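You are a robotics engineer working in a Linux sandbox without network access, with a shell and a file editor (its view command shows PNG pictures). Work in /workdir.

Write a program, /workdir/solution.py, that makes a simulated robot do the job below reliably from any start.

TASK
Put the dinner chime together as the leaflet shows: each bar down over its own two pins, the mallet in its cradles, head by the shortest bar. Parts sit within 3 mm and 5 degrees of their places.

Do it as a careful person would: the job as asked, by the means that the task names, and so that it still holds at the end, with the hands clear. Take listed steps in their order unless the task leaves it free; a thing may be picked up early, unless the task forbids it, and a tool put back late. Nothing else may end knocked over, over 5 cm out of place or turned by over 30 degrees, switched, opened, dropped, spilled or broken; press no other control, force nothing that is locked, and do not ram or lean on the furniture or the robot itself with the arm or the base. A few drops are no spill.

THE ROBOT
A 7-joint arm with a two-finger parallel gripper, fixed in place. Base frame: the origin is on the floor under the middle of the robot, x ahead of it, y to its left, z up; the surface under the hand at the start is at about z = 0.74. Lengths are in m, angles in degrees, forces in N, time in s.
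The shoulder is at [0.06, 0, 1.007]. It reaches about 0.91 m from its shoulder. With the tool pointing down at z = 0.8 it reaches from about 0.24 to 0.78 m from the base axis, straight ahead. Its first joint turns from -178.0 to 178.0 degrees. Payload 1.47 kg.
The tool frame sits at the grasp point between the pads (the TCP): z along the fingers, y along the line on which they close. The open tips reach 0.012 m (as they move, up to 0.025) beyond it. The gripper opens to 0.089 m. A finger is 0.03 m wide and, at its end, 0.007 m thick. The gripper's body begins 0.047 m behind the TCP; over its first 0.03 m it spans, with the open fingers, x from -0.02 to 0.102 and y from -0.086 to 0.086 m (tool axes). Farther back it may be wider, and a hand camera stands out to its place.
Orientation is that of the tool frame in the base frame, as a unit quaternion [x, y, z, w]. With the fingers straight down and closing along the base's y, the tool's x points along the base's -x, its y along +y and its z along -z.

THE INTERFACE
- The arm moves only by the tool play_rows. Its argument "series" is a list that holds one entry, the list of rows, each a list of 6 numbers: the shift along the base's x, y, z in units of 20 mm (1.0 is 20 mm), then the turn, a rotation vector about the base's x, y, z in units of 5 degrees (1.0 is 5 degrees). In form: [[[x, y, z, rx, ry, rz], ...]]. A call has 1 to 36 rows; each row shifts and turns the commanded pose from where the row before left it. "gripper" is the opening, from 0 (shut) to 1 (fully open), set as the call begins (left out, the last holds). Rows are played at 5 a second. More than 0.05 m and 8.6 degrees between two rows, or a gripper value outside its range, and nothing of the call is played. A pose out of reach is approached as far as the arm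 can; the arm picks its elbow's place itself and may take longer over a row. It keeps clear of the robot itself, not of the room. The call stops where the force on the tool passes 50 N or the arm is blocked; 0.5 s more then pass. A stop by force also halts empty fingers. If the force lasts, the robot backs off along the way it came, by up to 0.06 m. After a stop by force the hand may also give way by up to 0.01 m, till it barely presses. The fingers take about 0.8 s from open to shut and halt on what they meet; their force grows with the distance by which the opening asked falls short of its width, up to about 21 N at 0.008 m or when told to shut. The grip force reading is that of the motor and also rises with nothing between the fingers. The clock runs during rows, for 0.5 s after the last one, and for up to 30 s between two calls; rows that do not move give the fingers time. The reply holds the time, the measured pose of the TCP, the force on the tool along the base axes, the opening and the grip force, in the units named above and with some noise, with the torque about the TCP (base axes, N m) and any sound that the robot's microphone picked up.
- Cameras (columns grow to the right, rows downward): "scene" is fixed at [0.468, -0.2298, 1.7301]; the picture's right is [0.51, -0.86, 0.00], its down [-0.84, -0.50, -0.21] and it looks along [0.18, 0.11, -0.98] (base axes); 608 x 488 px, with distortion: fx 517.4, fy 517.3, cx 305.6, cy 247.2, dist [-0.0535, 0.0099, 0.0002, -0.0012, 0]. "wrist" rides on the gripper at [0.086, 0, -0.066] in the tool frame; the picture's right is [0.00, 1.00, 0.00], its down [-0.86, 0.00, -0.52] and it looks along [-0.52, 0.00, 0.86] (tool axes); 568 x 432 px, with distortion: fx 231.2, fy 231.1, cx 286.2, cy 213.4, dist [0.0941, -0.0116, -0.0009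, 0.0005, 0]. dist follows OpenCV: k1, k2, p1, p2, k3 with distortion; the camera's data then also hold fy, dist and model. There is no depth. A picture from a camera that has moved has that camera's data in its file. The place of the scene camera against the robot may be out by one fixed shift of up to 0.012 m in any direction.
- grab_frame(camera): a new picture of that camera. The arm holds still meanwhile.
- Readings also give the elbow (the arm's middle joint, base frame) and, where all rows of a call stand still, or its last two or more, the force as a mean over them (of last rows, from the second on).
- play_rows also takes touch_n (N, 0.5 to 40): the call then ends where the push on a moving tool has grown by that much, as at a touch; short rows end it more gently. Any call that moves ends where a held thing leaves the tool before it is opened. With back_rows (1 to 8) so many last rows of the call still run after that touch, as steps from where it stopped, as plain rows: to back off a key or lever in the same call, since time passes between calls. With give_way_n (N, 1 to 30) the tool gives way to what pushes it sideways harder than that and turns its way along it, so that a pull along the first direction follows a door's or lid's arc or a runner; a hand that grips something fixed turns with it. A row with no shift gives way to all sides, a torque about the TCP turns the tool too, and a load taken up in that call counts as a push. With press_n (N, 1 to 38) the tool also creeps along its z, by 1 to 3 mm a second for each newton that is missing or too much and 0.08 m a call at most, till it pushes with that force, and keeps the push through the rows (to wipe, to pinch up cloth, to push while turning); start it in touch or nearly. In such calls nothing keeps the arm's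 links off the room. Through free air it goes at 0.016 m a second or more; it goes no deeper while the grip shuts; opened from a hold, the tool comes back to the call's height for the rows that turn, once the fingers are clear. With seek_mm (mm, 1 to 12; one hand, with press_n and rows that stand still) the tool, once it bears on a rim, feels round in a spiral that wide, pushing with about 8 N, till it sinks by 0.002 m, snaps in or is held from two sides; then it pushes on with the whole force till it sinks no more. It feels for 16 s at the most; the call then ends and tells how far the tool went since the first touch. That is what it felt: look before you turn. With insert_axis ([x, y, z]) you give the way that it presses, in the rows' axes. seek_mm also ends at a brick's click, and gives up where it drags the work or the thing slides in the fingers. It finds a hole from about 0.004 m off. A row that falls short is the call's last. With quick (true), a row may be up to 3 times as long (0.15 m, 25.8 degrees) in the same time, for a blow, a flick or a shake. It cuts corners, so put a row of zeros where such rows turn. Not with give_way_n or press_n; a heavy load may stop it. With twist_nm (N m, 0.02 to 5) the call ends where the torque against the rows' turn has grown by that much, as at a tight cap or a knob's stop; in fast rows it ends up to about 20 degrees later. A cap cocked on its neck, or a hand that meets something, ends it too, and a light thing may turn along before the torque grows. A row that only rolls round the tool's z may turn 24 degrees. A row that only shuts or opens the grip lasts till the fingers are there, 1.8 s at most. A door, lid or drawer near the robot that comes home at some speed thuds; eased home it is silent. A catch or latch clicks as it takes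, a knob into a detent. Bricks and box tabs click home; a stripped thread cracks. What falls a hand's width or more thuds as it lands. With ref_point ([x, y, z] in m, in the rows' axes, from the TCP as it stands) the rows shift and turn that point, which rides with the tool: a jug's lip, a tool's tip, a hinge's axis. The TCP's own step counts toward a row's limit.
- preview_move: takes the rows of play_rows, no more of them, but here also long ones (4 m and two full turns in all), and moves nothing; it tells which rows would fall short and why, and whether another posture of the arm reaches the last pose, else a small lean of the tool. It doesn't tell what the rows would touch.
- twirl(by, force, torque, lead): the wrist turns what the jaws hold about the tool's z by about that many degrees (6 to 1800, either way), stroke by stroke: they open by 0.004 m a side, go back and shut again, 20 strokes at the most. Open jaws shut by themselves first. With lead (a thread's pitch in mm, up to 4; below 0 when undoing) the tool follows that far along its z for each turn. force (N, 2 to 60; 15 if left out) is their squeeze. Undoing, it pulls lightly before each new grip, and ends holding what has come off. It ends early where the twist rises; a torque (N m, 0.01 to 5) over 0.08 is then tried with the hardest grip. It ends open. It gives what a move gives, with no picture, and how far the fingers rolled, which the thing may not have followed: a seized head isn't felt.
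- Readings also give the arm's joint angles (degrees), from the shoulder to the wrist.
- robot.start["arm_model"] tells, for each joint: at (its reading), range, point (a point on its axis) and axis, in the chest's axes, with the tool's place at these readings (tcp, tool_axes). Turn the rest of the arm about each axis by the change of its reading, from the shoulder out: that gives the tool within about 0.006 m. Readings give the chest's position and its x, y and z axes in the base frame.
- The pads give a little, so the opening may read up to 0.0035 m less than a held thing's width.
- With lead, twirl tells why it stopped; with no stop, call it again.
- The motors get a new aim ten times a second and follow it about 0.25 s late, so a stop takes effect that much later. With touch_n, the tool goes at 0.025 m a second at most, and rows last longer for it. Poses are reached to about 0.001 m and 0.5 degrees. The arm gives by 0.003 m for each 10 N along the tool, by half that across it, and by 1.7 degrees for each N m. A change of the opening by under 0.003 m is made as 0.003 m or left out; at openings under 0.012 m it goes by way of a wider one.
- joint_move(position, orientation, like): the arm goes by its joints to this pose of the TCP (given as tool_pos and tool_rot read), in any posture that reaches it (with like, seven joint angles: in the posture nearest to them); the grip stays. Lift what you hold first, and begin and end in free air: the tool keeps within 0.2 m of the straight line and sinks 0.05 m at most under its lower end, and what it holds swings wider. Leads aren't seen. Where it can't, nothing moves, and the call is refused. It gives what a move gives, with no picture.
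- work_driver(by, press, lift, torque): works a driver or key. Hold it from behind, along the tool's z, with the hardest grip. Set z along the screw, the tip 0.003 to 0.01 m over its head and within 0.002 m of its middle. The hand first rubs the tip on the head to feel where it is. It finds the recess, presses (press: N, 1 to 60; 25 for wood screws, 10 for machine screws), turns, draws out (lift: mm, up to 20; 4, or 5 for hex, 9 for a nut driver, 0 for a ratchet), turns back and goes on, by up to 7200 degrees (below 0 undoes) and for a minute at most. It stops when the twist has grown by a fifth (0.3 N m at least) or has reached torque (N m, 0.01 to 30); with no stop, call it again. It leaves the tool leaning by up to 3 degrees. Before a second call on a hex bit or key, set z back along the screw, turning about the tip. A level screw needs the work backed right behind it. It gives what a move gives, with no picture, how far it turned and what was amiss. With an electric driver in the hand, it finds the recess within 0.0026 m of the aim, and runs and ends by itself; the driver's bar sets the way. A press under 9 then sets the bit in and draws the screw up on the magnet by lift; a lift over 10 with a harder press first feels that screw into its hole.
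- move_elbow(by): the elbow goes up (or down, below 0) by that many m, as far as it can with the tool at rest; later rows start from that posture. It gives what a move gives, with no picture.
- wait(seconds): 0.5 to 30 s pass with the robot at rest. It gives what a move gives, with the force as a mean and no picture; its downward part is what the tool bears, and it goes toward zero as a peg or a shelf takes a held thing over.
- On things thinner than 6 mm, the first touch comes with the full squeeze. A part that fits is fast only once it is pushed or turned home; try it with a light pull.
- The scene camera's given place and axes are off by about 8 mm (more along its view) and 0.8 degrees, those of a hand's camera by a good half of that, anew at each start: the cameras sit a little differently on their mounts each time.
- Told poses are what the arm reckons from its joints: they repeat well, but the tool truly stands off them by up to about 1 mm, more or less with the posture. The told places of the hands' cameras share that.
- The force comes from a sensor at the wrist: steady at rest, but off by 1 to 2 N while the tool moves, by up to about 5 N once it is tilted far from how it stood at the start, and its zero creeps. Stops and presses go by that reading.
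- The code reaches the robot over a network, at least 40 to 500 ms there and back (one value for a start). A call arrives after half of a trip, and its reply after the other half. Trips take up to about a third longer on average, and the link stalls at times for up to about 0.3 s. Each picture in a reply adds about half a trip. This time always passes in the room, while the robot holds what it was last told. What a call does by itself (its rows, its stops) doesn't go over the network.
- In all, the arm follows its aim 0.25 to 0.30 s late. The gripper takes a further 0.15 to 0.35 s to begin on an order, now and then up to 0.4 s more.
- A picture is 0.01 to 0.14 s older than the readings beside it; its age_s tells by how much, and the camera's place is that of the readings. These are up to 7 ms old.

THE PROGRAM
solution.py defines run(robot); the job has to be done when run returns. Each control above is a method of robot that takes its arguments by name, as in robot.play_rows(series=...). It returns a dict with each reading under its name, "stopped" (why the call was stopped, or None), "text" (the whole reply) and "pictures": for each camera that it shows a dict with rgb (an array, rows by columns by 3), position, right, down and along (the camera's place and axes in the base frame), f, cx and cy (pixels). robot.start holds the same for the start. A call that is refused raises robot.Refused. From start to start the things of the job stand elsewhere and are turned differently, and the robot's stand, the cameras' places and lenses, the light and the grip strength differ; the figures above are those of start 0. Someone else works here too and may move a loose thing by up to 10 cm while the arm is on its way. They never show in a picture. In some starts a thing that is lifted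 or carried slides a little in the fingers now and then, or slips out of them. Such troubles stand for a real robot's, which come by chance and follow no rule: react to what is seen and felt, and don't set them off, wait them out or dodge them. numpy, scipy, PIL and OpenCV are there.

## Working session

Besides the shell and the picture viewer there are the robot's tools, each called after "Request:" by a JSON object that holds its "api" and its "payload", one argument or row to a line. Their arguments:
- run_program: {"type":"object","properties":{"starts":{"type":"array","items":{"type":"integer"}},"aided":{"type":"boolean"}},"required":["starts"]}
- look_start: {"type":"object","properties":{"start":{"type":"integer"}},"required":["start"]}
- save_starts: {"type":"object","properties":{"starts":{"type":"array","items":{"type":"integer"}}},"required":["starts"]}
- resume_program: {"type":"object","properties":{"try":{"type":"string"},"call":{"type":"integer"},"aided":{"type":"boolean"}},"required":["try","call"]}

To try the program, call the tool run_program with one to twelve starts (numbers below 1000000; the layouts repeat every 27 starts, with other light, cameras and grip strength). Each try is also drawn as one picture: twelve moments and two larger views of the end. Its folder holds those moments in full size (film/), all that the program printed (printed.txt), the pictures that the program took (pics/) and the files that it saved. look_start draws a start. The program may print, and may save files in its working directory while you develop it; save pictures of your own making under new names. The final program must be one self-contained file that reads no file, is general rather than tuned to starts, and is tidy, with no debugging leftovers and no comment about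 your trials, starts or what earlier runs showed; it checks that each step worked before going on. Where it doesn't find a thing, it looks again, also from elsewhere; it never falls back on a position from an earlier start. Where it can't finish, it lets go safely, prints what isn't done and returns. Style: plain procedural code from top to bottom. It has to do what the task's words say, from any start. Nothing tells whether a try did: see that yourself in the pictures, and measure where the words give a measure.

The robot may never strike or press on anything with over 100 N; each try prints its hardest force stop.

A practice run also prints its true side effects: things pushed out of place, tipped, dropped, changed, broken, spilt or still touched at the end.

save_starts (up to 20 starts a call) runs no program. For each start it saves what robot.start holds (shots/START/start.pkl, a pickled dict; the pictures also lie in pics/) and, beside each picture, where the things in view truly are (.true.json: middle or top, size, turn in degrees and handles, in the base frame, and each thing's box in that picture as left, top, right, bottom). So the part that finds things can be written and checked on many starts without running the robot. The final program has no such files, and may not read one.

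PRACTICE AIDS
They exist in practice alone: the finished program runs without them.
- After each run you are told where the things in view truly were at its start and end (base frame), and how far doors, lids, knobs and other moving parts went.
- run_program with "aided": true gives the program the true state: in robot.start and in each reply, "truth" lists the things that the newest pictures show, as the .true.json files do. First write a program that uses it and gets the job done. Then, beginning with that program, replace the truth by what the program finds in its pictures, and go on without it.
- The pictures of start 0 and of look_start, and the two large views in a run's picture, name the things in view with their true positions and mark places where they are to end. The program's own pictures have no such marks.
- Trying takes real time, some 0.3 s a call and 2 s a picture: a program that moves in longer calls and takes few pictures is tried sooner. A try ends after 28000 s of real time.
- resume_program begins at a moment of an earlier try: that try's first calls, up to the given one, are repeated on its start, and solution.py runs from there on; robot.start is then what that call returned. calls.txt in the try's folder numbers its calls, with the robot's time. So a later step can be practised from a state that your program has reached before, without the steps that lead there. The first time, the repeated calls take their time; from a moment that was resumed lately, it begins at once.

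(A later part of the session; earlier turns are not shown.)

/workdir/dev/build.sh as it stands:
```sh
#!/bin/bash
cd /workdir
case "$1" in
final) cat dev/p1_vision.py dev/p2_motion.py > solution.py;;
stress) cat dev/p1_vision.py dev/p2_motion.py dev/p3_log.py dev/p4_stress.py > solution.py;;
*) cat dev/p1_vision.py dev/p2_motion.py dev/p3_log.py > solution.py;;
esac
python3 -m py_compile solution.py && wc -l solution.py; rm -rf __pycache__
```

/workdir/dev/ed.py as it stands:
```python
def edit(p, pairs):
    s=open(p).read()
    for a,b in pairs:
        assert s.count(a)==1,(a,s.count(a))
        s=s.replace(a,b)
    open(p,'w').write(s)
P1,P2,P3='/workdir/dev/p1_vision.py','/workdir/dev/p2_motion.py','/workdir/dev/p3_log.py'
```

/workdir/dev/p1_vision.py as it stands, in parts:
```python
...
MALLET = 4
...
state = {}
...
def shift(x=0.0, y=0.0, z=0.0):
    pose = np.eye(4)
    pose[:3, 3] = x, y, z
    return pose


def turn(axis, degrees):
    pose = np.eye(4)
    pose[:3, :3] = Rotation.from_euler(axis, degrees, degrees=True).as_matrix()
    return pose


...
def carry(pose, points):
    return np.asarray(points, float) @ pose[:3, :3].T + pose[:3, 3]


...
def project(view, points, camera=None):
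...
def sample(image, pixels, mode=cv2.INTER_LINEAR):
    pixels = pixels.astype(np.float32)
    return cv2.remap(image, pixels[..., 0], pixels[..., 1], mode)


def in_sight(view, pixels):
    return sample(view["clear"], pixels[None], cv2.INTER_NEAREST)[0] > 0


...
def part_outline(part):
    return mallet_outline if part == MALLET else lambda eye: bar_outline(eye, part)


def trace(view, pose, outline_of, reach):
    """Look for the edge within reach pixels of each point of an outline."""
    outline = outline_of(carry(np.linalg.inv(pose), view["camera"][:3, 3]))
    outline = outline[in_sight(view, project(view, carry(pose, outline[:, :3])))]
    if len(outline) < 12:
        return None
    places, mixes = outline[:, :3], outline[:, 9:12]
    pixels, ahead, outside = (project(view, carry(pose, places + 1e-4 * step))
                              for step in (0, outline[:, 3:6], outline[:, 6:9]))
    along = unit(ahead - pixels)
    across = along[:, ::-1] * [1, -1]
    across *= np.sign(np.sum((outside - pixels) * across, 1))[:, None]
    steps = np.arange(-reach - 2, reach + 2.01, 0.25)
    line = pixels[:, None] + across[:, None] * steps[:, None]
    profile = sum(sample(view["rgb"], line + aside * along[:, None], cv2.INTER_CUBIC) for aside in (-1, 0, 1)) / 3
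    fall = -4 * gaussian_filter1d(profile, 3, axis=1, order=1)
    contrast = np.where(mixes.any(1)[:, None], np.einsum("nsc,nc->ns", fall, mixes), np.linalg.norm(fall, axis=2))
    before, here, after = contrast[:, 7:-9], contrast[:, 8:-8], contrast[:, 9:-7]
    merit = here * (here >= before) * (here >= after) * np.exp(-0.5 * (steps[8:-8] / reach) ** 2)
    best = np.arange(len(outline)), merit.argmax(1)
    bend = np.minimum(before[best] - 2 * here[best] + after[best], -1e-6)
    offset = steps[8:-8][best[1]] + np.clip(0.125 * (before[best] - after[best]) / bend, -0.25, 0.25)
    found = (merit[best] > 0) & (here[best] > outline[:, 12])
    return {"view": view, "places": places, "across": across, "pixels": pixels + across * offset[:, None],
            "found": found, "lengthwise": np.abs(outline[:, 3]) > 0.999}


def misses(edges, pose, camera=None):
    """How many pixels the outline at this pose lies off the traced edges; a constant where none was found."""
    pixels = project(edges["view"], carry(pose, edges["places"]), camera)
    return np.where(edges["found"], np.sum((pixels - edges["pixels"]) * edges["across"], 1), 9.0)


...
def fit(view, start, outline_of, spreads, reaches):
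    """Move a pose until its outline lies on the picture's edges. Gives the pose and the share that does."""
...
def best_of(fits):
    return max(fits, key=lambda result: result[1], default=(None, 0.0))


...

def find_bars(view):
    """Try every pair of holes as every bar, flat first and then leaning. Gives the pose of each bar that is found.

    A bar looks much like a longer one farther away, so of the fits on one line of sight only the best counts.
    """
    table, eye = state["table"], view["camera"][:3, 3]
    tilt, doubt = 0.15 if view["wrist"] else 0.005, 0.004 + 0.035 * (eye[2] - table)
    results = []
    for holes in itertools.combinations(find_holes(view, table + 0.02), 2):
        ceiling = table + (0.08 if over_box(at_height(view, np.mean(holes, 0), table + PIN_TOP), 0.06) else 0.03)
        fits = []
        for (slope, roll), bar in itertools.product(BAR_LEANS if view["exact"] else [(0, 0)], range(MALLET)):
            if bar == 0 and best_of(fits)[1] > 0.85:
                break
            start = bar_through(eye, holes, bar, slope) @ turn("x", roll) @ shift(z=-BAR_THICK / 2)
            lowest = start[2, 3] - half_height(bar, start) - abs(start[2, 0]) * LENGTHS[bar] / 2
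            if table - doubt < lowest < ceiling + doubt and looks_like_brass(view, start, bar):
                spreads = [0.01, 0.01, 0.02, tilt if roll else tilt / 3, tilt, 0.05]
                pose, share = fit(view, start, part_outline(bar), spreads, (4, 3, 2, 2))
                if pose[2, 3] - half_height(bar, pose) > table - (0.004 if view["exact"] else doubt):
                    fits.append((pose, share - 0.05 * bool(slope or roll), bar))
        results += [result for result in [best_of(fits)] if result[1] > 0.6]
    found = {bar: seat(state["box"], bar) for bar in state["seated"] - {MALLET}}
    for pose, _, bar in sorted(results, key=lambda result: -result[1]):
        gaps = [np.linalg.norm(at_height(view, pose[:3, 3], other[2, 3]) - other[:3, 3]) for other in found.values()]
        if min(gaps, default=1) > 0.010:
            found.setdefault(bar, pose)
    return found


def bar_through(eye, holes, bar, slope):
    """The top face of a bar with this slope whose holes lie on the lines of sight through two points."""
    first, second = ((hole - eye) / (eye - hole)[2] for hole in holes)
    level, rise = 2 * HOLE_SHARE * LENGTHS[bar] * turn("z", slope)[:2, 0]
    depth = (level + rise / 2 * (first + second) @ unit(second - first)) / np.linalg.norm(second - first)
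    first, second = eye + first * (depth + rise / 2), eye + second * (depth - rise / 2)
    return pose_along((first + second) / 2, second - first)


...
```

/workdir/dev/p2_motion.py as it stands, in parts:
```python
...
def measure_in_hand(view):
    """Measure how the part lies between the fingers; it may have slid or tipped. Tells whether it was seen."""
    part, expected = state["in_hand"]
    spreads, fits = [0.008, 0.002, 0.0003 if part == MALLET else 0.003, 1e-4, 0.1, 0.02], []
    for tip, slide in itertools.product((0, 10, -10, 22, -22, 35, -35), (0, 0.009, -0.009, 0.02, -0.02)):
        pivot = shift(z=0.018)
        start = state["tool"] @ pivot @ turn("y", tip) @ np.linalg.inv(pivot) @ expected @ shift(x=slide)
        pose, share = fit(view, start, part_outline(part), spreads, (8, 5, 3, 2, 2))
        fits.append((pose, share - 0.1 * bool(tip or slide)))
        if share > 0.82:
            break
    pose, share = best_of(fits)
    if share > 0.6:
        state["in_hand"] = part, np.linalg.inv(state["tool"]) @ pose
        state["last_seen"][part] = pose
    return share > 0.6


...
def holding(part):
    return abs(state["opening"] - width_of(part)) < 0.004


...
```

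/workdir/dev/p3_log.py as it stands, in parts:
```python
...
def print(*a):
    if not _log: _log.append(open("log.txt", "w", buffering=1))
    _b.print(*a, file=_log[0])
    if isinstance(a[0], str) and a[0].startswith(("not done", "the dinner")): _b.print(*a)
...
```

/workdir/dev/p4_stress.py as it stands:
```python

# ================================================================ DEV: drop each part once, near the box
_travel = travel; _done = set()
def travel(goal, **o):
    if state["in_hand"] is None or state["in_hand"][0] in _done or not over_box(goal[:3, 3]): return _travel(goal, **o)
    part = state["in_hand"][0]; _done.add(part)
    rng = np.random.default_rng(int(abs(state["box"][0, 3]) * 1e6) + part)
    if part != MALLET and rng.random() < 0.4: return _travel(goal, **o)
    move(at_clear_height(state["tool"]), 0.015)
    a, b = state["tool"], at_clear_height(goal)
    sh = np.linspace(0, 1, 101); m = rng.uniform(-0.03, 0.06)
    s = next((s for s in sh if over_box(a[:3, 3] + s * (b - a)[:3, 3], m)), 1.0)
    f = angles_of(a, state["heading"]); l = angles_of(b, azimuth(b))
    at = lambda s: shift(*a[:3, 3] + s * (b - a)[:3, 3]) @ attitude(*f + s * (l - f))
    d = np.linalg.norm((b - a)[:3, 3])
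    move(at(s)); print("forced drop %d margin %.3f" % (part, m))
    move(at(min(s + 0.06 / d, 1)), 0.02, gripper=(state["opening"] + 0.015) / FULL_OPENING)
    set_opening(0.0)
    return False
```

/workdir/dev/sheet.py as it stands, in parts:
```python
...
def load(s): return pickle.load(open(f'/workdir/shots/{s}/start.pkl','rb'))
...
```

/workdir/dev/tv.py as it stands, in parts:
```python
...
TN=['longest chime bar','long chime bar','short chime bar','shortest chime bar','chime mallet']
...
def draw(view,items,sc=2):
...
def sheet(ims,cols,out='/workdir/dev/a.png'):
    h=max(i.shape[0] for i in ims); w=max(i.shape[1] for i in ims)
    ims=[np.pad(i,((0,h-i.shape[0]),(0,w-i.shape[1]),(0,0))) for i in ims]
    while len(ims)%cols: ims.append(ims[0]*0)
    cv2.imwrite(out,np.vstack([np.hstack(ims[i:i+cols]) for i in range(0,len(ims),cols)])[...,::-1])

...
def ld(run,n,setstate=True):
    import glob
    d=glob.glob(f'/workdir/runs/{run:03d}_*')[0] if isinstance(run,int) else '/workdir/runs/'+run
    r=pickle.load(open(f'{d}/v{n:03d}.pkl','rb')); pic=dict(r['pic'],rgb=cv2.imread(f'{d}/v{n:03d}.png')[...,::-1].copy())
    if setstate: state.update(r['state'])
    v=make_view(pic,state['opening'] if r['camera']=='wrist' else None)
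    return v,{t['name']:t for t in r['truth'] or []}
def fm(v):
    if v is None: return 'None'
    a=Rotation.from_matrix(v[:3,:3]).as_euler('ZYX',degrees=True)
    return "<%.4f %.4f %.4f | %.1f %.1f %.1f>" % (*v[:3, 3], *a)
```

```bash
cd /workdir && cat dev/tv.py; ls dev; cat dev/ed.py
```

```text
import pickle,json,time,sys
exec(open('/workdir/dev/p1_vision.py').read())
TN=['longest chime bar','long chime bar','short chime bar','shortest chime bar','chime mallet']
def reset():
    mount=shift(0.0864,0,-0.0664); mount[:3,:3]=np.array([[0,1,0],[-.8561,0,-.5167],[-.5167,0,.8561]]).T
    state.update(table=0.74,box=None,seated=set(),mount=mount,mount_error=np.eye(4))
reset()
def lv(f,op=0.0887):
    r=pickle.load(open(f,'rb')); k=list(r['pictures'])[-1]
    return make_view(r['pictures'][k],r.get('opening',op) if k=='wrist' else None),r
def err(pose,t,part):
    if pose is None: return 'NONE'
    d=(pose[:3,3]-t['centre'])*1000
    a=bearing(pose[:3,0])-t['yaw']
    if part=='box': d[2]+=32.5; a=wrap(a)
    elif part==MALLET: a=wrap(a)
    else: a=(a-90+90)%180-90
    return '%.0f,%.0f,%.0f/%.1f'%(*d,a)+('!!!' if np.hypot(*d[:2])>35 or abs(a)>5 else '')
def draw(view,items,sc=2):
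    im=view['rgb'].copy(); im[view['clear']==0]=im[view['clear']==0]*0.6+[0,0,80]
    im=cv2.resize(np.clip(im*1.2,0,255).astype(np.uint8),None,fx=sc,fy=sc,interpolation=cv2.INTER_CUBIC)
    for pose,fn in items:
        if pose is None: continue
        e=trace(view,pose,fn,2)
        o=fn(carry(np.linalg.inv(pose),view['camera'][:3,3]))
        for p in project(view,carry(pose,o[:,:3])): cv2.circle(im,tuple(((p+.5)*sc-.5).round().astype(int)),1,(255,0,255),-1)
        if e:
            for p,m in zip(project(view,carry(pose,e['places'])),misses(e,pose)):
                if abs(m)<.8: cv2.circle(im,tuple(((p+.5)*sc-.5).round().astype(int)),1,(0,255,0),-1)
    return im
def sheet(ims,cols,out='/workdir/dev/a.png'):
    h=max(i.shape[0] for i in ims); w=max(i.shape[1] for i in ims)
    ims=[np.pad(i,((0,h-i.shape[0]),(0,w-i.shape[1]),(0,0))) for i in ims]
    while len(ims)%cols: ims.append(ims[0]*0)
    cv2.imwrite(out,np.vstack([np.hstack(ims[i:i+cols]) for i in range(0,len(ims),cols)])[...,::-1])

def find_part(v,p): return find_mallet(v) if p==4 else find_bars(v).get(p)
def find_bar(v,p): return find_bars(v).get(p)
def ld(run,n,setstate=True):
    import glob
    d=glob.glob(f'/workdir/runs/{run:03d}_*')[0] if isinstance(run,int) else '/workdir/runs/'+run
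    r=pickle.load(open(f'{d}/v{n:03d}.pkl','rb')); pic=dict(r['pic'],rgb=cv2.imread(f'{d}/v{n:03d}.png')[...,::-1].copy())
    if setstate: state.update(r['state'])
    v=make_view(pic,state['opening'] if r['camera']=='wrist' else None)
    return v,{t['name']:t for t in r['truth'] or []}
def fm(v):
    if v is None: return 'None'
    a=Rotation.from_matrix(v[:3,:3]).as_euler('ZYX',degrees=True)
    return "<%.4f %.4f %.4f | %.1f %.1f %.1f>" % (*v[:3, 3], *a)
a.png
after.py
b.png
base.py
brief.sh
build.sh
c.png
ed.py
fitgeo.py
geo.py
geo0.pkl
merr.py
merr2.py
merr3.py
merr4.py
merr5.py
p1_vision.py
p2_motion.py
p2_old.py
p3_log.py
p4_stress.py
reach.py
reach2.py
score.py
sheet.py
sheet0.png
sheet18.png
sheet9.png
show.py
t1.py
t10.py
t11.py
t12.py
t13.py
t14.py
t15.py
t16.py
t17.py
t18.py
t19.py
t2.py
t20.py
t21.py
t22.py
t23.py
t24.py
t25.py
t3.py
t4.py
t5.py
t6.py
t7.py
t8.py
t9.py
tv.py
def edit(p, pairs):
    s=open(p).read()
    for a,b in pairs:
        assert s.count(a)==1,(a,s.count(a))
        s=s.replace(a,b)
    open(p,'w').write(s)
P1,P2,P3='/workdir/dev/p1_vision.py','/workdir/dev/p2_motion.py','/workdir/dev/p3_log.py'
```

```bash
cd /workdir && python3 -c "
import cv2,numpy as np
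a=[cv2.imread(p) for p in ['runs/020_start116/v061.png','runs/020_start116/v095.png','runs/020_start113/v148.png','runs/020_start113/v151.png']]
cv2.imwrite('/tmp/q.png',np.vstack([np.hstack(a[:2]),np.hstack(a[2:])]))"
```

```text
(no output)
```

View /tmp/q.png

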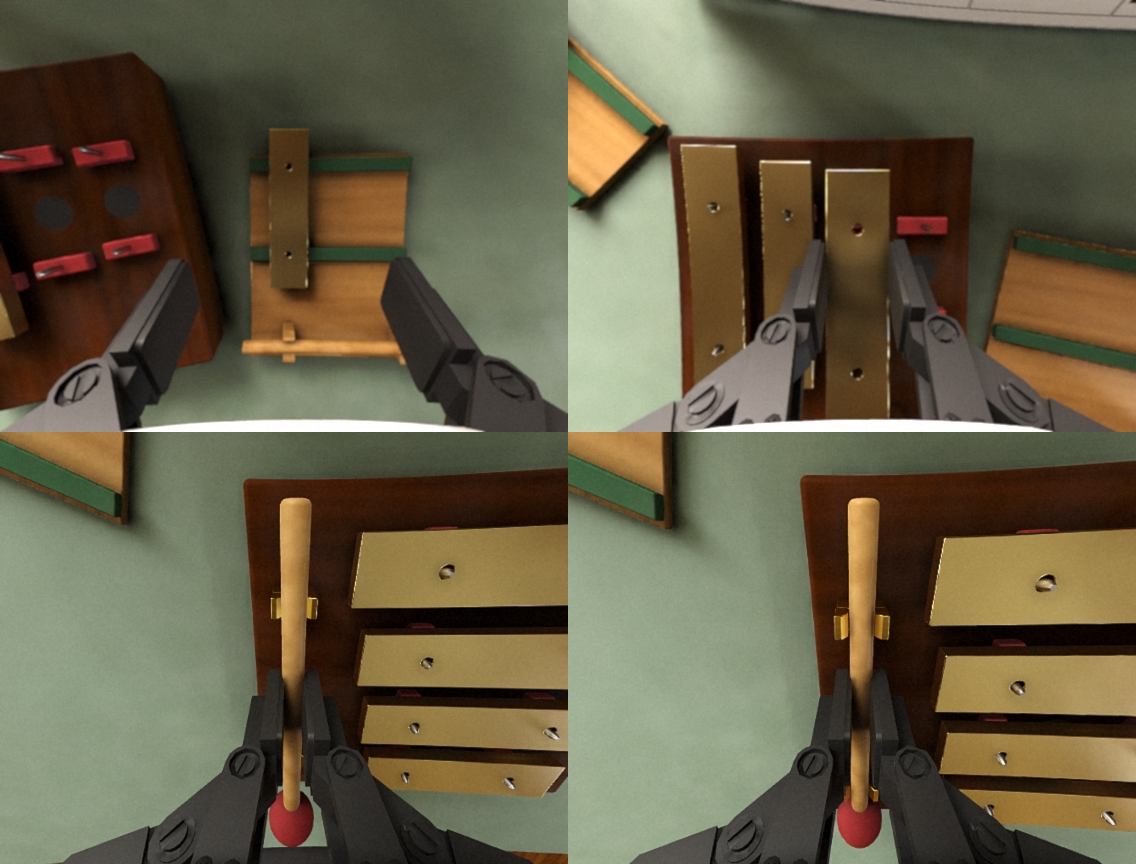

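```bash
cd /workdir && cat > dev/t26.py <<'E'
exec(open('/workdir/dev/tv.py').read())
exec(open('/workdir/dev/p2_motion.py').read())
ims=[]
for run,n in (('020_start116',95),('020_start113',151)):
    view,tr=ld(run,n)
    part, expected = state["in_hand"]
    spreads, fits = [0.008, 0.002, 0.0003 if part == MALLET else 0.003, 1e-4, 0.1, 0.02], []
    for tip, slide in itertools.product((0, 10, -10, 22, -22, 35, -35), (0, 0.009, -0.009, 0.02, -0.02)):
        pivot = shift(z=0.018)
        start = state["tool"] @ pivot @ turn("y", tip) @ np.linalg.inv(pivot) @ expected @ shift(x=slide)
        pose, share = fit(view, start, part_outline(part), spreads, (8, 5, 3, 2, 2))
        fits.append((pose,share))
        if share>0.55 or not(tip or slide): print(run,tip,slide,fm(pose),round(share,2))
    p,s=fit(view,state['tool']@expected,part_outline(part),spreads,(3,2,2)); print('narrow',fm(p),s,fm(state['tool']@expected))
    ims+=[draw(view,[(fits[0][0],part_outline(part))]),draw(view,[(best_of(fits)[0],part_outline(part))])]
sheet([i[200:860,300:850] for i in ims[:2]]+[i[100:860,300:850] for i in ims[2:]],4)
E
python3 dev/t26.py
```

```text
020_start116 0 0 <0.5878 -0.1910 0.8320 | 9.4 -0.0 -0.1> 0.75
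020_start116 10 0 <0.5878 -0.1910 0.8320 | 9.4 -0.2 -0.1> 0.75
020_start116 10 0.009 <0.6015 -0.1888 0.8336 | 9.4 1.4 -0.1> 0.55
020_start116 10 -0.009 <0.5877 -0.1910 0.8321 | 9.4 -0.3 -0.1> 0.69
020_start116 -10 0 <0.5877 -0.1910 0.8355 | 9.3 4.0 -0.1> 0.67
020_start116 -10 0.009 <0.5910 -0.1905 0.8339 | 9.4 2.0 -0.1> 0.58
020_start116 -10 -0.009 <0.5832 -0.1918 0.8335 | 9.4 0.8 -0.1> 0.56
020_start116 -10 0.02 <0.6016 -0.1888 0.8336 | 9.4 1.8 -0.1> 0.55
020_start116 22 -0.02 <0.5864 -0.1908 0.8302 | 9.0 -2.6 -0.1> 0.74
020_start116 -22 0 <0.5878 -0.1909 0.8355 | 9.3 4.4 -0.1> 0.67
020_start116 -35 0 <0.5886 -0.1895 0.8441 | 7.2 17.2 -1.0> 0.89
narrow <0.5878 -0.1910 0.8320 | 9.4 -0.0 -0.1> 0.7511961722488039 <0.5877 -0.1909 0.8315 | 9.4 0.1 -0.1>
020_start113 0 0 <0.5042 -0.0822 0.8000 | 176.8 2.2 0.1> 0.72
020_start113 10 0 <0.5044 -0.0822 0.7977 | 176.9 2.8 0.1> 0.73
020_start113 10 0.009 <0.5044 -0.0822 0.7977 | 176.9 2.8 0.1> 0.73
020_start113 -10 0 <0.5058 -0.0819 0.8024 | 176.1 -8.5 0.2> 0.63
020_start113 -10 -0.009 <0.5097 -0.0824 0.8014 | 176.8 -2.3 0.1> 0.81
020_start113 -22 0 <0.5069 -0.0825 0.8044 | 177.3 -16.0 -0.1> 0.67
020_start113 -22 -0.009 <0.5088 -0.0827 0.8036 | 177.4 -16.1 -0.1> 0.66
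020_start113 -22 -0.02 <0.5148 -0.0831 0.8010 | 177.6 -14.6 -0.2> 0.65
020_start113 -35 -0.009 <0.5153 -0.0830 0.8015 | 177.8 -28.5 -0.5> 0.91
020_start113 -35 -0.02 <0.5178 -0.0829 0.7998 | 177.6 -28.7 -0.4> 0.86
narrow <0.5043 -0.0821 0.8001 | 176.8 -0.8 0.1> 0.7451923076923077 <0.5045 -0.0822 0.8002 | 176.9 -0.2 0.1>
```

View /workdir/dev/a.png

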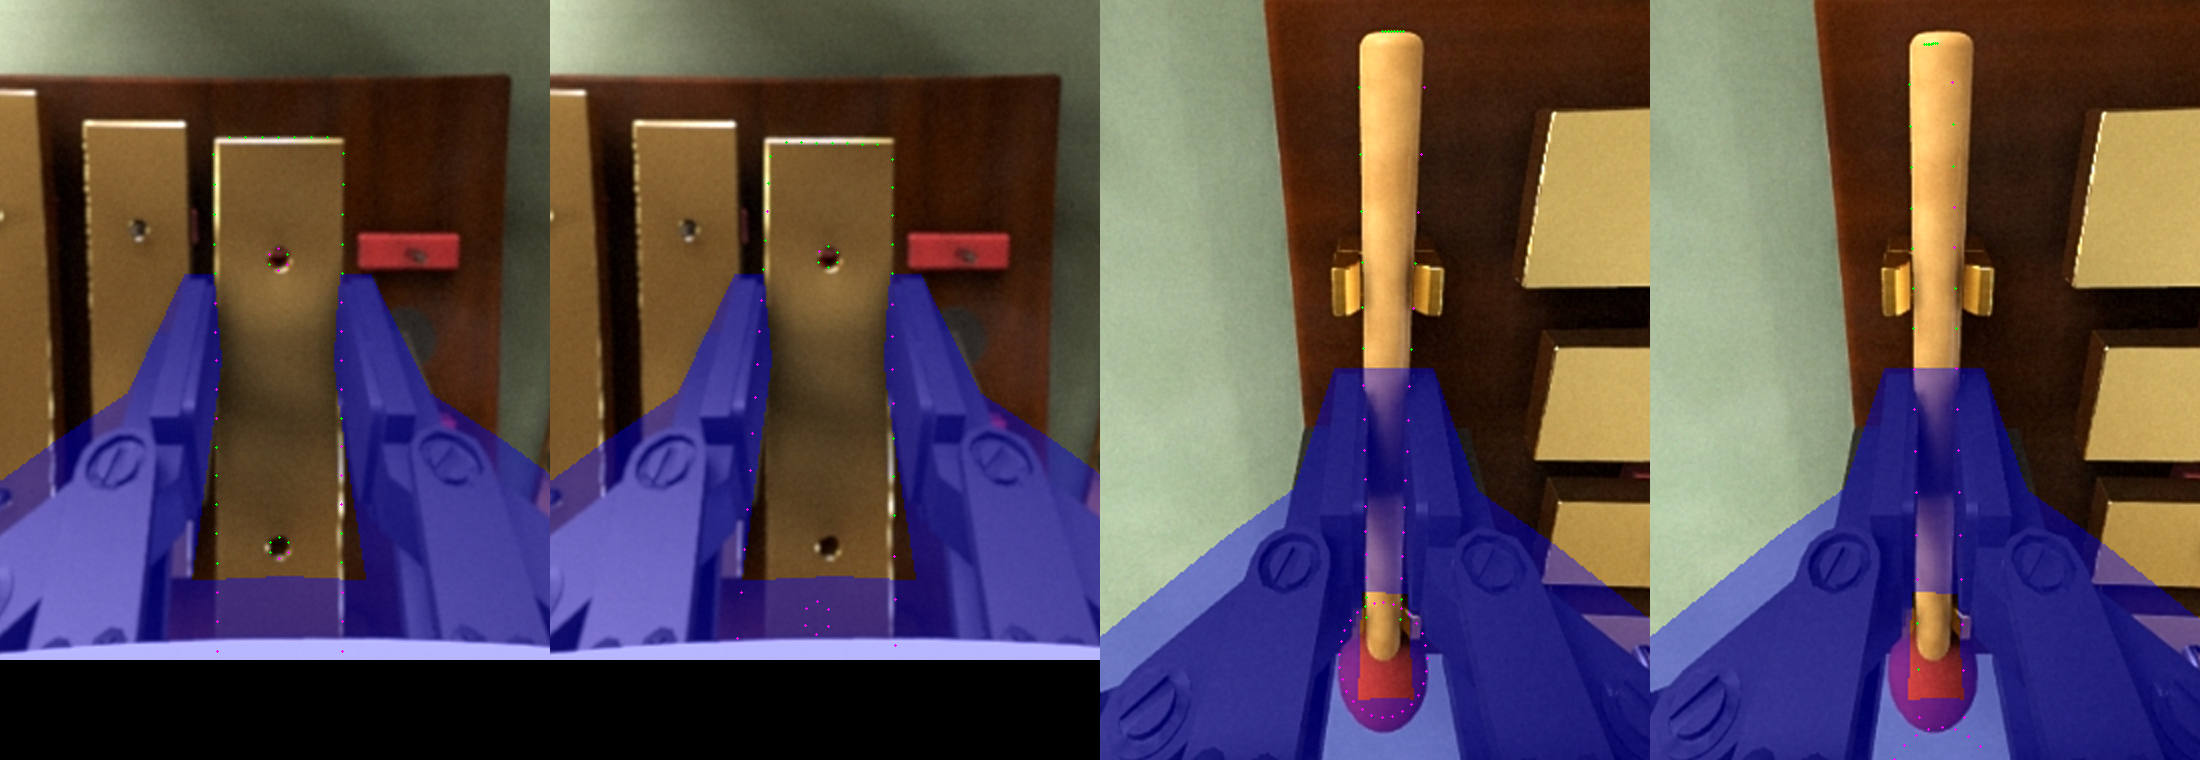

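```bash
cd /workdir && ls runs | sed 's/_.*//' | sort | uniq -c | tr '\n' ' '; cat > dev/t27.py <<'E'
exec(open('/workdir/dev/tv.py').read())
exec(open('/workdir/dev/p2_motion.py').read())
import glob,os
out=[]
half=int(sys.argv[1])
dirs=[d for p in ('009','013','016','020') for d in sorted(glob.glob(f'/workdir/runs/{p}_*'))][half::2]
for d in dirs:
    run=os.path.basename(d)
    for f in sorted(glob.glob(d+'/v*.pkl')):
        n=int(os.path.basename(f)[1:-4]); r=pickle.load(open(f,'rb'))
        if r['camera']!='wrist' or r['state'].get('in_hand') is None: continue
        view,tr=ld(run,n)
        part, expected = state["in_hand"]
        if not holding(part) or TN[part] not in tr: continue
        spreads, fits = [0.008, 0.002, 0.0003 if part == MALLET else 0.003, 1e-4, 0.1, 0.02], []
        for tip, slide in itertools.product((0, 10, -10, 22, -22, 35, -35), (0, 0.009, -0.009, 0.02, -0.02)):
            pivot = shift(z=0.018)
            start = state["tool"] @ pivot @ turn("y", tip) @ np.linalg.inv(pivot) @ expected @ shift(x=slide)
            pose, share = fit(view, start, part_outline(part), spreads, (8, 5, 3, 2, 2))
            e=trace(view,pose,part_outline(part),2)
            m=np.abs(misses(e,pose)) if e else np.zeros(0)
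            fits.append(dict(tip=tip,slide=slide,pose=pose,share=share,miss=m,lw=e['lengthwise'] if e else np.zeros(0,bool)))
        out.append(dict(run=run,n=n,part=part,tool=state['tool'],expected=expected,truth=tr[TN[part]],fits=fits))
pickle.dump(out,open(f'/tmp/inhand{half}.pkl','wb'))
print(len(out))
E
(OMP_NUM_THREADS=1 timeout 570 python3 dev/t27.py 0 & OMP_NUM_THREADS=1 timeout 570 python3 dev/t27.py 1; wait)
```

```text
      1 003       1 004       1 005       1 006       4 007      12 008      12 009      12 010      12 011      12 012      12 013       1 014       1 015      12 016       1 017       1 018       1 019      12 020 520
567
```

```bash
cd /workdir && cat > dev/t28.py <<'E'
exec(open('/workdir/dev/tv.py').read())
D=pickle.load(open('/tmp/inhand0.pkl','rb'))+pickle.load(open('/tmp/inhand1.pkl','rb'))
def wrong(d,p):
    t=d['truth']; e=p[:3,3]-t['centre']
    slope=abs(np.degrees(np.arcsin(p[2,0])))
    return np.hypot(*e[:2]), e[2], slope, t['tilt']
def bad(d,p):
    xy,z,s,t=wrong(d,p)
    return xy>0.004 or abs(z)>0.006 or (d['part']!=4 and abs(s-t)>5) or (d['part']==4 and s>t+6)
def old(d):
    fs=[]
    for f in d['fits']:
        fs.append((f,f['share']-0.1*bool(f['tip'] or f['slide'])))
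        if f['share']>0.82: break
    return best_of(fs)
if __name__=='__main__':
    s0=np.array([d['fits'][0]['share'] for d in D]); b0=np.array([bad(d,d['fits'][0]['pose']) for d in D])
    print(len(D),'first-fit share hist good',np.histogram(s0[~b0],[0,.5,.6,.65,.7,.75,.82,1.01])[0],'bad',np.histogram(s0[b0],[0,.5,.6,.65,.7,.75,.82,1.01])[0])
    for d in D:
        f,s=old(d); f0=d['fits'][0]
        if s<=0.6 or bad(d,f['pose']) or f is not f0:
            print(d['run'],d['n'],d['part'],'BAD' if bad(d,f['pose']) else 'ok ','chosen',f['tip'],f['slide'],'%.2f n%d'%(f['share'],len(f['miss'])),'err %.4f %.4f %.0f/%d'%wrong(d,f['pose']),'| first %.2f n%d'%(f0['share'],len(f0['miss'])),'err %.4f %.4f %.0f/%d'%wrong(d,f0['pose']))
E
python3 dev/t28.py | head -80
```

```text
1087 first-fit share hist good [  0   0   3   5  14  69 988] bad [0 0 0 0 1 3 4]
009_start11 127 3 ok  chosen 10 0 0.74 n50 err 0.0003 0.0006 0/0 | first 0.63 n50 err 0.0004 0.0003 0/0
009_start11 218 3 ok  chosen 10 0.009 0.86 n51 err 0.0011 -0.0001 1/0 | first 0.75 n51 err 0.0008 -0.0004 0/0
013_start36 112 4 BAD chosen 0 0 0.86 n41 err 0.0006 -0.0066 4/5 | first 0.86 n41 err 0.0006 -0.0066 4/5
013_start36 115 4 BAD chosen 0 0 0.74 n41 err 0.0008 -0.0069 1/6 | first 0.74 n41 err 0.0008 -0.0069 1/6
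013_start36 117 4 BAD chosen 0 0 0.83 n41 err 0.0008 -0.0063 0/7 | first 0.83 n41 err 0.0008 -0.0063 0/7
013_start36 120 4 BAD chosen 0 0 0.92 n41 err 0.0011 -0.0067 1/7 | first 0.92 n41 err 0.0011 -0.0067 1/7
020_start113 151 4 BAD chosen -35 -0.009 0.91 n24 err 0.0115 0.0015 29/7 | first 0.72 n29 err 0.0012 -0.0000 2/7
020_start113 153 4 BAD chosen 0 0 0.86 n26 err 0.0087 0.0031 22/7 | first 0.86 n26 err 0.0087 0.0031 22/7
020_start113 159 4 BAD chosen 0 0 0.79 n31 err 0.0016 0.0063 1/10 | first 0.79 n31 err 0.0016 0.0063 1/10
020_start113 164 4 BAD chosen -22 0 0.86 n26 err 0.0022 0.0096 7/8 | first 0.72 n31 err 0.0012 0.0043 1/8
020_start113 166 4 BAD chosen 0 0 0.81 n26 err 0.0023 0.0104 6/8 | first 0.81 n26 err 0.0023 0.0104 6/8
020_start113 189 4 BAD chosen -10 -0.009 0.91 n30 err 0.0065 -0.0006 7/9 | first 0.68 n33 err 0.0021 -0.0008 1/9
020_start115 120 4 ok  chosen -10 0 0.94 n23 err 0.0007 0.0039 2/10 | first 0.80 n30 err 0.0003 0.0011 6/10
009_start18 18 0 ok  chosen 10 0 0.81 n42 err 0.0008 0.0007 0/0 | first 0.70 n42 err 0.0008 -0.0001 0/0
013_start13 94 2 BAD chosen 0 0 0.79 n54 err 0.0008 0.0018 3/8 | first 0.79 n54 err 0.0008 0.0018 3/8
013_start13 140 3 ok  chosen 22 0.009 0.92 n51 err 0.0015 0.0017 0/0 | first 0.77 n52 err 0.0008 -0.0003 1/0
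016_start111 95 3 ok  chosen 22 0.009 0.85 n43 err 0.0007 0.0012 1/0 | first 0.74 n44 err 0.0002 -0.0005 1/0
020_start116 24 0 ok  chosen -10 -0.009 0.76 n42 err 0.0007 0.0010 1/1 | first 0.64 n43 err 0.0004 -0.0000 1/1
020_start116 28 0 ok  chosen 10 0 0.79 n42 err 0.0006 0.0013 2/2 | first 0.63 n43 err 0.0008 0.0002 1/2
020_start116 95 2 BAD chosen -35 0 0.89 n27 err 0.0008 0.0141 17/1 | first 0.75 n41 err 0.0011 0.0020 0/1
020_start116 144 3 ok  chosen -22 -0.009 0.77 n45 err 0.0004 -0.0001 4/0 | first 0.67 n44 err 0.0005 -0.0006 0/0
```

```bash
cd /workdir && cat > dev/t29.py <<'E'
exec(open('/workdir/dev/t28.py').read().split("if __name__")[0])
exec(open('/workdir/dev/p2_motion.py').read())
import random
rel=[]
for d in D:
    p=np.linalg.inv(d['tool']@d['expected'])@d['fits'][0]['pose']
    rel.append((abs(p[0,3])*1000,abs(np.degrees(np.arcsin(p[2,0])))))
rel=np.array(rel); print('slide hist',np.histogram(rel[:,0],[0,1,2,3,4,6,8,12,30])[0],'tip hist',np.histogram(rel[:,1],[0,1,2,4,6,8,12,30])[0])
random.seed(int(sys.argv[1])); out=[]
good=[d for d in D if not bad(d,d['fits'][0]['pose'])]
for d in random.sample(good,330):
    view,tr=ld(d['run'],d['n']); part=d['part']; true=np.linalg.inv(d['tool'])@d['fits'][0]['pose']
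    dt,ds=random.choice([(0,6),(0,10),(0,16),(8,0),(15,0),(28,0),(12,8)]); dt*=random.choice((-1,1)); ds*=random.choice((-1,1))/1000
    pivot=shift(z=0.018); expected=pivot@turn('y',dt)@np.linalg.inv(pivot)@true@shift(x=ds)
    spreads, fits = [0.008, 0.002, 0.0003 if part == MALLET else 0.003, 1e-4, 0.1, 0.02], []
    for tip, slide in itertools.product((0, 10, -10, 22, -22, 35, -35), (0, 0.009, -0.009, 0.02, -0.02)):
        start = state["tool"] @ pivot @ turn("y", tip) @ np.linalg.inv(pivot) @ expected @ shift(x=slide)
        pose, share = fit(view, start, part_outline(part), spreads, (8, 5, 3, 2, 2))
        e=trace(view,pose,part_outline(part),2)
        m=np.abs(misses(e,pose)) if e else np.zeros(0)
        fits.append(dict(tip=tip,slide=slide,pose=pose,share=share,miss=m,lw=e['lengthwise'] if e else np.zeros(0,bool)))
    out.append(dict(d,fits=fits,pert=(dt,ds)))
pickle.dump(out,open(f'/tmp/pert{sys.argv[1]}.pkl','wb'))
E
(OMP_NUM_THREADS=1 timeout 570 python3 dev/t29.py 0 & OMP_NUM_THREADS=1 timeout 570 python3 dev/t29.py 1 >/dev/null; wait)
cat > dev/t30.py <<'E'
exec(open('/workdir/dev/t28.py').read().split("if __name__")[0])
P=pickle.load(open('/tmp/pert0.pkl','rb'))+pickle.load(open('/tmp/pert1.pkl','rb'))
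def rule(pen,full,brk,acc):
    def r(d):
        fs=[]
        for f in d['fits']:
            s=f['share']*min(1,len(f['miss'])/full)**0.5 if full else f['share']
            fs.append((f,s-pen*bool(f['tip'] or f['slide'])))
            if fs[-1][1]>brk: break
        f,s=best_of(fs)
        return f,(f['share'] if acc else s)
    return r
def hits(pen):
    def r(d):
        f0=d['fits'][0]
        if f0['share']>0.82: return f0,f0['share']
        nm=max(len(f['miss']) for f in d['fits'])
        f,s=best_of([(f,f['share']*len(f['miss'])/nm-pen*bool(f['tip'] or f['slide'])) for f in d['fits']])
        return f,f['share']
    return r
def count(pen):
    def r(d):
        f0=d['fits'][0]
        if f0['share']>0.82: return f0,f0['share']
        f,s=best_of([(f,f['share']*len(f['miss'])*(1-pen*bool(f['tip'] or f['slide']))) for f in d['fits']])
        return f,f['share']
    return r
for name,r in [('old',old),('.1 all',rule(.1,0,.82,1)),('.15',rule(.15,0,.82,1)),('.2',rule(.2,0,.82,1)),('.25',rule(.25,0,.82,1)),('.1 n40',rule(.1,40,.82,1)),('.15 n40',rule(.15,40,.82,1)),('.1 n50',rule(.1,50,.82,1)),('count.1',count(.1)),('count.15',count(.15)),('count.2',count(.2)),('count.25',count(.25))]:
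    res=[]
    for S in (D,P):
        c={}
        for d in S:
            f,s=r(d); k=('m' if d['part']==4 else 'b')+('unseen' if s<=0.6 else 'BAD' if bad(d,f['pose']) else 'ok'); c[k]=c.get(k,0)+1
        res.append(dict(sorted(c.items())))
    print(name,*res)
E
python3 dev/t30.py
```

```text
slide hist [1022   51    7    6    0    0    1    0] tip hist [909 122  38  16   1   0   1]
old {'bBAD': 2, 'bok': 860, 'mBAD': 10, 'mok': 215} {'bBAD': 7, 'bok': 519, 'mBAD': 12, 'mok': 122}
.1 all {'bBAD': 2, 'bok': 860, 'mBAD': 11, 'mok': 214} {'bBAD': 6, 'bok': 520, 'mBAD': 10, 'mok': 124}
.15 {'bBAD': 1, 'bok': 861, 'mBAD': 11, 'mok': 214} {'bBAD': 7, 'bok': 519, 'mBAD': 9, 'mok': 125}
.2 {'bBAD': 1, 'bok': 861, 'mBAD': 9, 'mok': 216} {'bBAD': 11, 'bok': 515, 'mBAD': 8, 'mok': 126}
.25 {'bBAD': 1, 'bok': 861, 'mBAD': 7, 'mok': 218} {'bBAD': 16, 'bok': 510, 'mBAD': 8, 'mok': 126}
.1 n40 {'bBAD': 1, 'bok': 861, 'mBAD': 9, 'mok': 216} {'bBAD': 3, 'bok': 523, 'mBAD': 8, 'mok': 126}
.15 n40 {'bBAD': 1, 'bok': 861, 'mBAD': 8, 'mok': 217} {'bBAD': 6, 'bok': 520, 'mBAD': 8, 'mok': 126}
.1 n50 {'bBAD': 1, 'bok': 861, 'mBAD': 8, 'mok': 217} {'bBAD': 2, 'bok': 524, 'mBAD': 8, 'mok': 126}
count.1 {'bBAD': 1, 'bok': 861, 'mBAD': 10, 'mok': 215} {'bBAD': 1, 'bok': 525, 'mBAD': 10, 'mok': 124}
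count.15 {'bBAD': 1, 'bok': 861, 'mBAD': 9, 'mok': 216} {'bBAD': 2, 'bok': 524, 'mBAD': 10, 'mok': 124}
count.2 {'bBAD': 1, 'bok': 861, 'mBAD': 7, 'mok': 218} {'bBAD': 3, 'bok': 523, 'mBAD': 10, 'mok': 124}
count.25 {'bBAD': 1, 'bok': 861, 'mBAD': 7, 'mok': 218} {'bBAD': 7, 'bok': 518, 'bunseen': 1, 'mBAD': 10, 'mok': 124}
```

```bash
cd /workdir && cat > /tmp/e1.py <<'E'
exec(open('/workdir/dev/ed.py').read())
edit(P1,[('''def trace(view, pose, outline_of, reach):
    """Look for the edge within reach pixels of each point of an outline."""
    outline = outline_of(carry(np.linalg.inv(pose), view["camera"][:3, 3]))
    outline = outline[in_sight(view, project(view, carry(pose, outline[:, :3])))]
''','''def outline_in_sight(view, pose, outline_of):
    outline = outline_of(carry(np.linalg.inv(pose), view["camera"][:3, 3]))
    return outline[in_sight(view, project(view, carry(pose, outline[:, :3])))]


def trace(view, pose, outline_of, reach):
    """Look for the edge within reach pixels of each point of an outline."""
    outline = outline_in_sight(view, pose, outline_of)
''')])
edit(P2,[('''    """Measure how the part lies between the fingers; it may have slid or tipped. Tells whether it was seen."""
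    part, expected = state["in_hand"]
    spreads, fits = [0.008, 0.002, 0.0003 if part == MALLET else 0.003, 1e-4, 0.1, 0.02], []
    for tip, slide in itertools.product((0, 10, -10, 22, -22, 35, -35), (0, 0.009, -0.009, 0.02, -0.02)):
        pivot = shift(z=0.018)
        start = state["tool"] @ pivot @ turn("y", tip) @ np.linalg.inv(pivot) @ expected @ shift(x=slide)
        pose, share = fit(view, start, part_outline(part), spreads, (8, 5, 3, 2, 2))
        fits.append((pose, share - 0.1 * bool(tip or slide)))
        if share > 0.82:
            break
    pose, share = best_of(fits)
    if share > 0.6:
        state["in_hand"] = part, np.linalg.inv(state["tool"]) @ pose
        state["last_seen"][part] = pose
    return share > 0.6
''','''    """Measure how the part lies between the fingers. Tells whether it was seen.

    It is taken to have slid or tipped far only if clearly more of the picture's edges speak for that.
    """
    part, expected = state["in_hand"]
    spreads, fits = [0.008, 0.002, 0.0003 if part == MALLET else 0.003, 1e-4, 0.1, 0.02], []
    for tip, slide in itertools.product((0, 10, -10, 22, -22, 35, -35), (0, 0.009, -0.009, 0.02, -0.02)):
        start = state["tool"] @ shift(z=0.018) @ turn("y", tip) @ shift(z=-0.018) @ expected @ shift(x=slide)
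        pose, share = fit(view, start, part_outline(part), spreads, (8, 5, 3, 2, 2))
        if share > 0.6:
            points = share * len(outline_in_sight(view, pose, part_outline(part)))
            fits.append((pose, points * (0.8 if tip or slide else 1)))
        if share > 0.82 and not (tip or slide):
            break
    if fits:
        state["last_seen"][part] = best_of(fits)[0]
        state["in_hand"] = part, np.linalg.inv(state["tool"]) @ state["last_seen"][part]
    return bool(fits)
''')])
E
python3 /tmp/e1.py; dev/build.sh
python3 - <<'E'
import glob,re
tot=0
for d in sorted(glob.glob('/workdir/runs/0[12][0369]_*')+glob.glob('/workdir/runs/009_*')):
    if d.split('/')[-1][:3] not in('009','013','016','020'): continue
    tr={}
    for l in open(d+'/log.txt'):
        m=re.match(r"\s+TRUTH (\w+) chime bar \((.*)\)",l)
        if m: tr[['longest','long','short','shortest'].index(m[1])]=eval(m[2])
        m=re.match(r">> pick \((\d), <(.*)\|(.*)>",l)
        if m and m[1]!='4':
            tot+=1
            y,p,r=map(float,m[3].split()); t=tr[int(m[1])]
            if abs(p)>4 or abs(r)>4 or t[2]>4: print(d[-12:],m[1],m[2],p,r,t)
print(tot)
E
```

```text
1210 solution.py
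/009_start15 3 0.5976 0.0953 0.7542  -4.3 0.1 ([0.598, 0.095, 0.756], -61.0, 0)
/013_start13 2 0.6817 -0.2733 0.8086  2.4 -11.7 ([0.681, -0.273, 0.808], -156.0, 8)
/013_start30 2 0.6529 -0.4605 0.7578  -0.7 9.1 ([0.653, -0.459, 0.756], -112.0, 0)
/013_start36 1 0.5922 0.0007 0.7572  -0.3 -8.2 ([0.593, 0.001, 0.756], -100.0, 0)
/013_start36 2 0.5328 -0.4212 0.7620  -3.6 -6.5 ([0.533, -0.422, 0.756], -84.0, 0)
/013_start39 1 0.4837 -0.1646 0.7578  -0.3 -4.9 ([0.484, -0.165, 0.756], -93.0, 0)
016_start102 0 0.7234 -0.4685 0.7567  0.3 -6.8 ([0.724, -0.468, 0.756], -62.0, 0)
016_start104 1 0.6606 -0.2033 0.7990  -0.8 38.0 ([0.662, -0.203, 0.798], -91.0, 41)
016_start104 1 0.6611 -0.2029 0.7988  -1.0 40.2 ([0.662, -0.203, 0.798], -91.0, 41)
016_start104 1 0.6617 -0.2033 0.7989  -0.5 40.1 ([0.662, -0.203, 0.798], -91.0, 41)
016_start104 1 0.6620 -0.2029 0.7990  -0.8 40.3 ([0.662, -0.203, 0.798], -91.0, 41)
016_start104 1 0.6625 -0.2034 0.7988  -0.1 39.7 ([0.662, -0.203, 0.798], -91.0, 41)
016_start104 1 0.6626 -0.2030 0.7990  -0.7 40.5 ([0.662, -0.203, 0.798], -91.0, 41)
016_start104 1 0.6628 -0.2031 0.7990  -0.5 39.9 ([0.662, -0.203, 0.798], -91.0, 41)
016_start104 1 0.6629 -0.2031 0.7991  -0.8 40.3 ([0.662, -0.203, 0.798], -91.0, 41)
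016_start104 1 0.6633 -0.2029 0.7990  -0.5 41.2 ([0.664, -0.203, 0.798], -91.0, 41)
016_start104 1 0.6637 -0.2031 0.7991  -0.8 39.5 ([0.664, -0.203, 0.798], -91.0, 41)
016_start104 1 0.6638 -0.2030 0.7989  -0.5 39.9 ([0.664, -0.203, 0.798], -91.0, 41)
016_start105 1 0.5025 0.0218 0.7551  -3.5 4.4 ([0.502, 0.022, 0.756], -75.0, 0)
016_start105 3 0.4835 0.0894 0.7542  -5.3 0.5 ([0.484, 0.09, 0.756], -75.0, 0)
016_start107 3 0.6490 0.0944 0.7551  -1.2 -5.6 ([0.65, 0.095, 0.756], -65.0, 0)
016_start108 1 0.6822 0.0099 0.7581  1.3 -10.6 ([0.683, 0.009, 0.756], -111.0, 0)
016_start108 3 0.7066 0.0749 0.7602  5.5 4.8 ([0.708, 0.075, 0.756], -111.0, 0)
016_start108 3 0.7059 0.0741 0.7594  4.2 1.6 ([0.706, 0.074, 0.756], -111.0, 0)
016_start109 2 0.6442 -0.3989 0.7573  -0.4 -10.1 ([0.645, -0.4, 0.756], -101.0, 0)
016_start109 3 0.6733 0.0809 0.7581  -0.1 -7.3 ([0.673, 0.08, 0.756], -95.0, 0)
016_start111 2 0.6537 -0.4598 0.7622  -4.2 4.9 ([0.653, -0.459, 0.756], -112.0, 0)
020_start104 3 0.6867 0.0294 0.7536  -2.8 9.0 ([0.687, 0.03, 0.756], -91.0, 0)
020_start112 1 0.6001 0.0358 0.7590  4.2 0.5 ([0.602, 0.035, 0.756], -119.0, 0)
020_start114 2 0.6444 -0.5316 0.7570  -0.5 10.1 ([0.645, -0.531, 0.756], -107.0, 0)
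020_start116 2 0.5811 -0.3564 0.7579  -0.5 15.2 ([0.58, -0.356, 0.756], -92.0, 0)
020_start116 2 0.5850 -0.3577 0.7586  -1.0 10.7 ([0.584, -0.358, 0.756], -87.0, 0)
020_start117 0 0.5383 -0.4904 0.7554  -0.9 8.3 ([0.539, -0.49, 0.756], -84.0, 0)
020_start117 3 0.6021 0.0738 0.7529  4.1 -0.3 ([0.603, 0.075, 0.756], -78.0, 0)
020_start120 3 0.4880 -0.0955 0.7539  -4.1 6.4 ([0.488, -0.096, 0.756], -93.0, 0)
236
```

```bash
cd /workdir && cat dev/t25.py; cat dev/p4_stress.py
```

```text
# replay find_bars on the wrist pictures of locate(); count right, false and missed-sought bars
exec(open('/workdir/dev/tv.py').read()); exec(open('/workdir/dev/p2_motion.py').read())
import glob,re,os
from multiprocessing import Pool
def job(a):
    run,n,part,tr=a; v,T=ld(run,n); f=find_bars(v)
    return run,n,part,{k:np.linalg.norm(p[:3,3]-(T[TN[k]]['centre'] if TN[k] in T else tr.get(TN[k],[9,9,9])))*1e3 for k,p in f.items()}
J=[]
for d in [d for p in sys.argv[2:] for d in sorted(glob.glob('/workdir/runs/'+p+'*')) if os.path.exists(d+'/log.txt')]:
    L=open(d+'/log.txt').read().split('\n'); tr={}; part=None; n=0; c=0
    for i,l in enumerate(L):
        m=re.match(r'\s+#(\d+) picture (\w+)',l)
        if m: n=int(m[1]); cam=m[2]
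        m=re.match(r'\s+TRUTH (.*) \((\[.*\])',l)
        if m: tr[m[1]]=np.array(eval(m[2]))
        if l.startswith('>> fit_part'): part=int(l[13])
        if l.startswith('>> pick') and part<4 and c<9: J.append((os.path.basename(d),n,part,dict(tr))); c+=1
R=Pool(2).map(job,J); pickle.dump(R,open(sys.argv[1],'wb'))
print(len(R),'right',sum(e<10 for r in R for e in r[3].values()),'false',sum(e>=10 for r in R for e in r[3].values()),'sought missed',sum(r[3].get(r[2],99)>=10 for r in R))
print([(r[0],r[1],k,int(e)) for r in R for k,e in r[3].items() if e>=10][:14]); print([(r[:3]) for r in R if r[2] not in r[3]][:10])

# ================================================================ DEV: drop each part once, near the box
_travel = travel; _done = set()
def travel(goal, **o):
    if state["in_hand"] is None or state["in_hand"][0] in _done or not over_box(goal[:3, 3]): return _travel(goal, **o)
    part = state["in_hand"][0]; _done.add(part)
    rng = np.random.default_rng(int(abs(state["box"][0, 3]) * 1e6) + part)
    if part != MALLET and rng.random() < 0.4: return _travel(goal, **o)
    move(at_clear_height(state["tool"]), 0.015)
    a, b = state["tool"], at_clear_height(goal)
    sh = np.linspace(0, 1, 101); m = rng.uniform(-0.03, 0.06)
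    s = next((s for s in sh if over_box(a[:3, 3] + s * (b - a)[:3, 3], m)), 1.0)
    f = angles_of(a, state["heading"]); l = angles_of(b, azimuth(b))
    at = lambda s: shift(*a[:3, 3] + s * (b - a)[:3, 3]) @ attitude(*f + s * (l - f))
    d = np.linalg.norm((b - a)[:3, 3])
    move(at(s)); print("forced drop %d margin %.3f" % (part, m))
    move(at(min(s + 0.06 / d, 1)), 0.02, gripper=(state["opening"] + 0.015) / FULL_OPENING)
    set_opening(0.0)
    return False
```

```bash
cd /workdir && cat > dev/t31.py <<'E'
exec(open('/workdir/dev/tv.py').read()); exec(open('/workdir/dev/p2_motion.py').read())
import glob,re,os,inspect
from multiprocessing import Pool
src=open('/workdir/dev/p1_vision.py').read()
src=src[src.index('def find_bars'):src.index('def bar_through')]
VAR={'old':src,'.12':src.replace('0.05 * bool','0.12 * bool').replace('> 0.85:','> 0.8:'),'.18':src.replace('0.05 * bool','0.18 * bool').replace('> 0.85:','> 0.78:')}
def job(a):
    run,n,part,tr=a; v,T=ld(run,n); out={}
    t=T.get(TN[part]); t=(t['centre'],t['yaw'],t['tilt']) if t else tr[TN[part]]
    for k,s in VAR.items():
        exec(s,globals()); p=find_bars(v).get(part)
        out[k]=None if p is None else (np.linalg.norm(p[:3,3]-t[0])*1e3,np.degrees(np.arccos(p[2,2])))
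    return run,n,part,t,out
J=[]
for d in [d for p in sys.argv[1:] for d in sorted(glob.glob('/workdir/runs/'+p+'*')) if os.path.exists(d+'/log.txt')]:
    L=open(d+'/log.txt').read().split('\n'); tr={}; part=None; n=0; seen=set()
    for i,l in enumerate(L):
        m=re.match(r'\s+#(\d+) picture (\w+)',l)
        if m: n=int(m[1]); cam=m[2]
        m=re.match(r'\s+TRUTH (.*) (\(\[.*\))',l)
        if m: tr[m[1]]=eval(m[2])
        m=re.match(r">> pick \((\d), <(.*)\|(.*)>",l)
        if m and m[1]!='4':
            part=int(m[1]); y,p,r=map(float,m[3].split()); t=tr[TN[part]]
            if (abs(p)>4 or abs(r)>4 or t[2]>4) and str(t) not in seen: J.append((os.path.basename(d),n,part,dict(tr))); seen.add(str(t))
print(len(J),flush=True)
R=Pool(2).map(job,J); pickle.dump(R,open('/tmp/t31.pkl','wb'))
for k in VAR:
    for nm,S in (('flat',[r for r in R if r[3][2]<=4]),('tilted',[r for r in R if r[3][2]>4])):
        e=np.array([(r[4][k][0],abs(r[4][k][1]-min(r[3][2],180-r[3][2]))) for r in S if r[4][k]])
        print(k,nm,len(S),'missed',len(S)-len(e),'pos>5mm',(e[:,0]>5).sum(),'tilt err >4,>8,>12:',[(e[:,1]>x).sum() for x in (4,8,12)])
E
OMP_NUM_THREADS=1 timeout 575 python3 dev/t31.py 011_ 012_ 013_ 016_ 020_
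```

```text
120
old flat 47 missed 0 pos>5mm 7 tilt err >4,>8,>12: [np.int64(46), np.int64(18), np.int64(3)]
old tilted 73 missed 0 pos>5mm 1 tilt err >4,>8,>12: [np.int64(14), np.int64(5), np.int64(3)]
.12 flat 47 missed 2 pos>5mm 3 tilt err >4,>8,>12: [np.int64(19), np.int64(3), np.int64(1)]
.12 tilted 73 missed 2 pos>5mm 1 tilt err >4,>8,>12: [np.int64(13), np.int64(4), np.int64(3)]
.18 flat 47 missed 2 pos>5mm 3 tilt err >4,>8,>12: [np.int64(19), np.int64(3), np.int64(1)]
.18 tilted 73 missed 2 pos>5mm 1 tilt err >4,>8,>12: [np.int64(16), np.int64(7), np.int64(6)]
```

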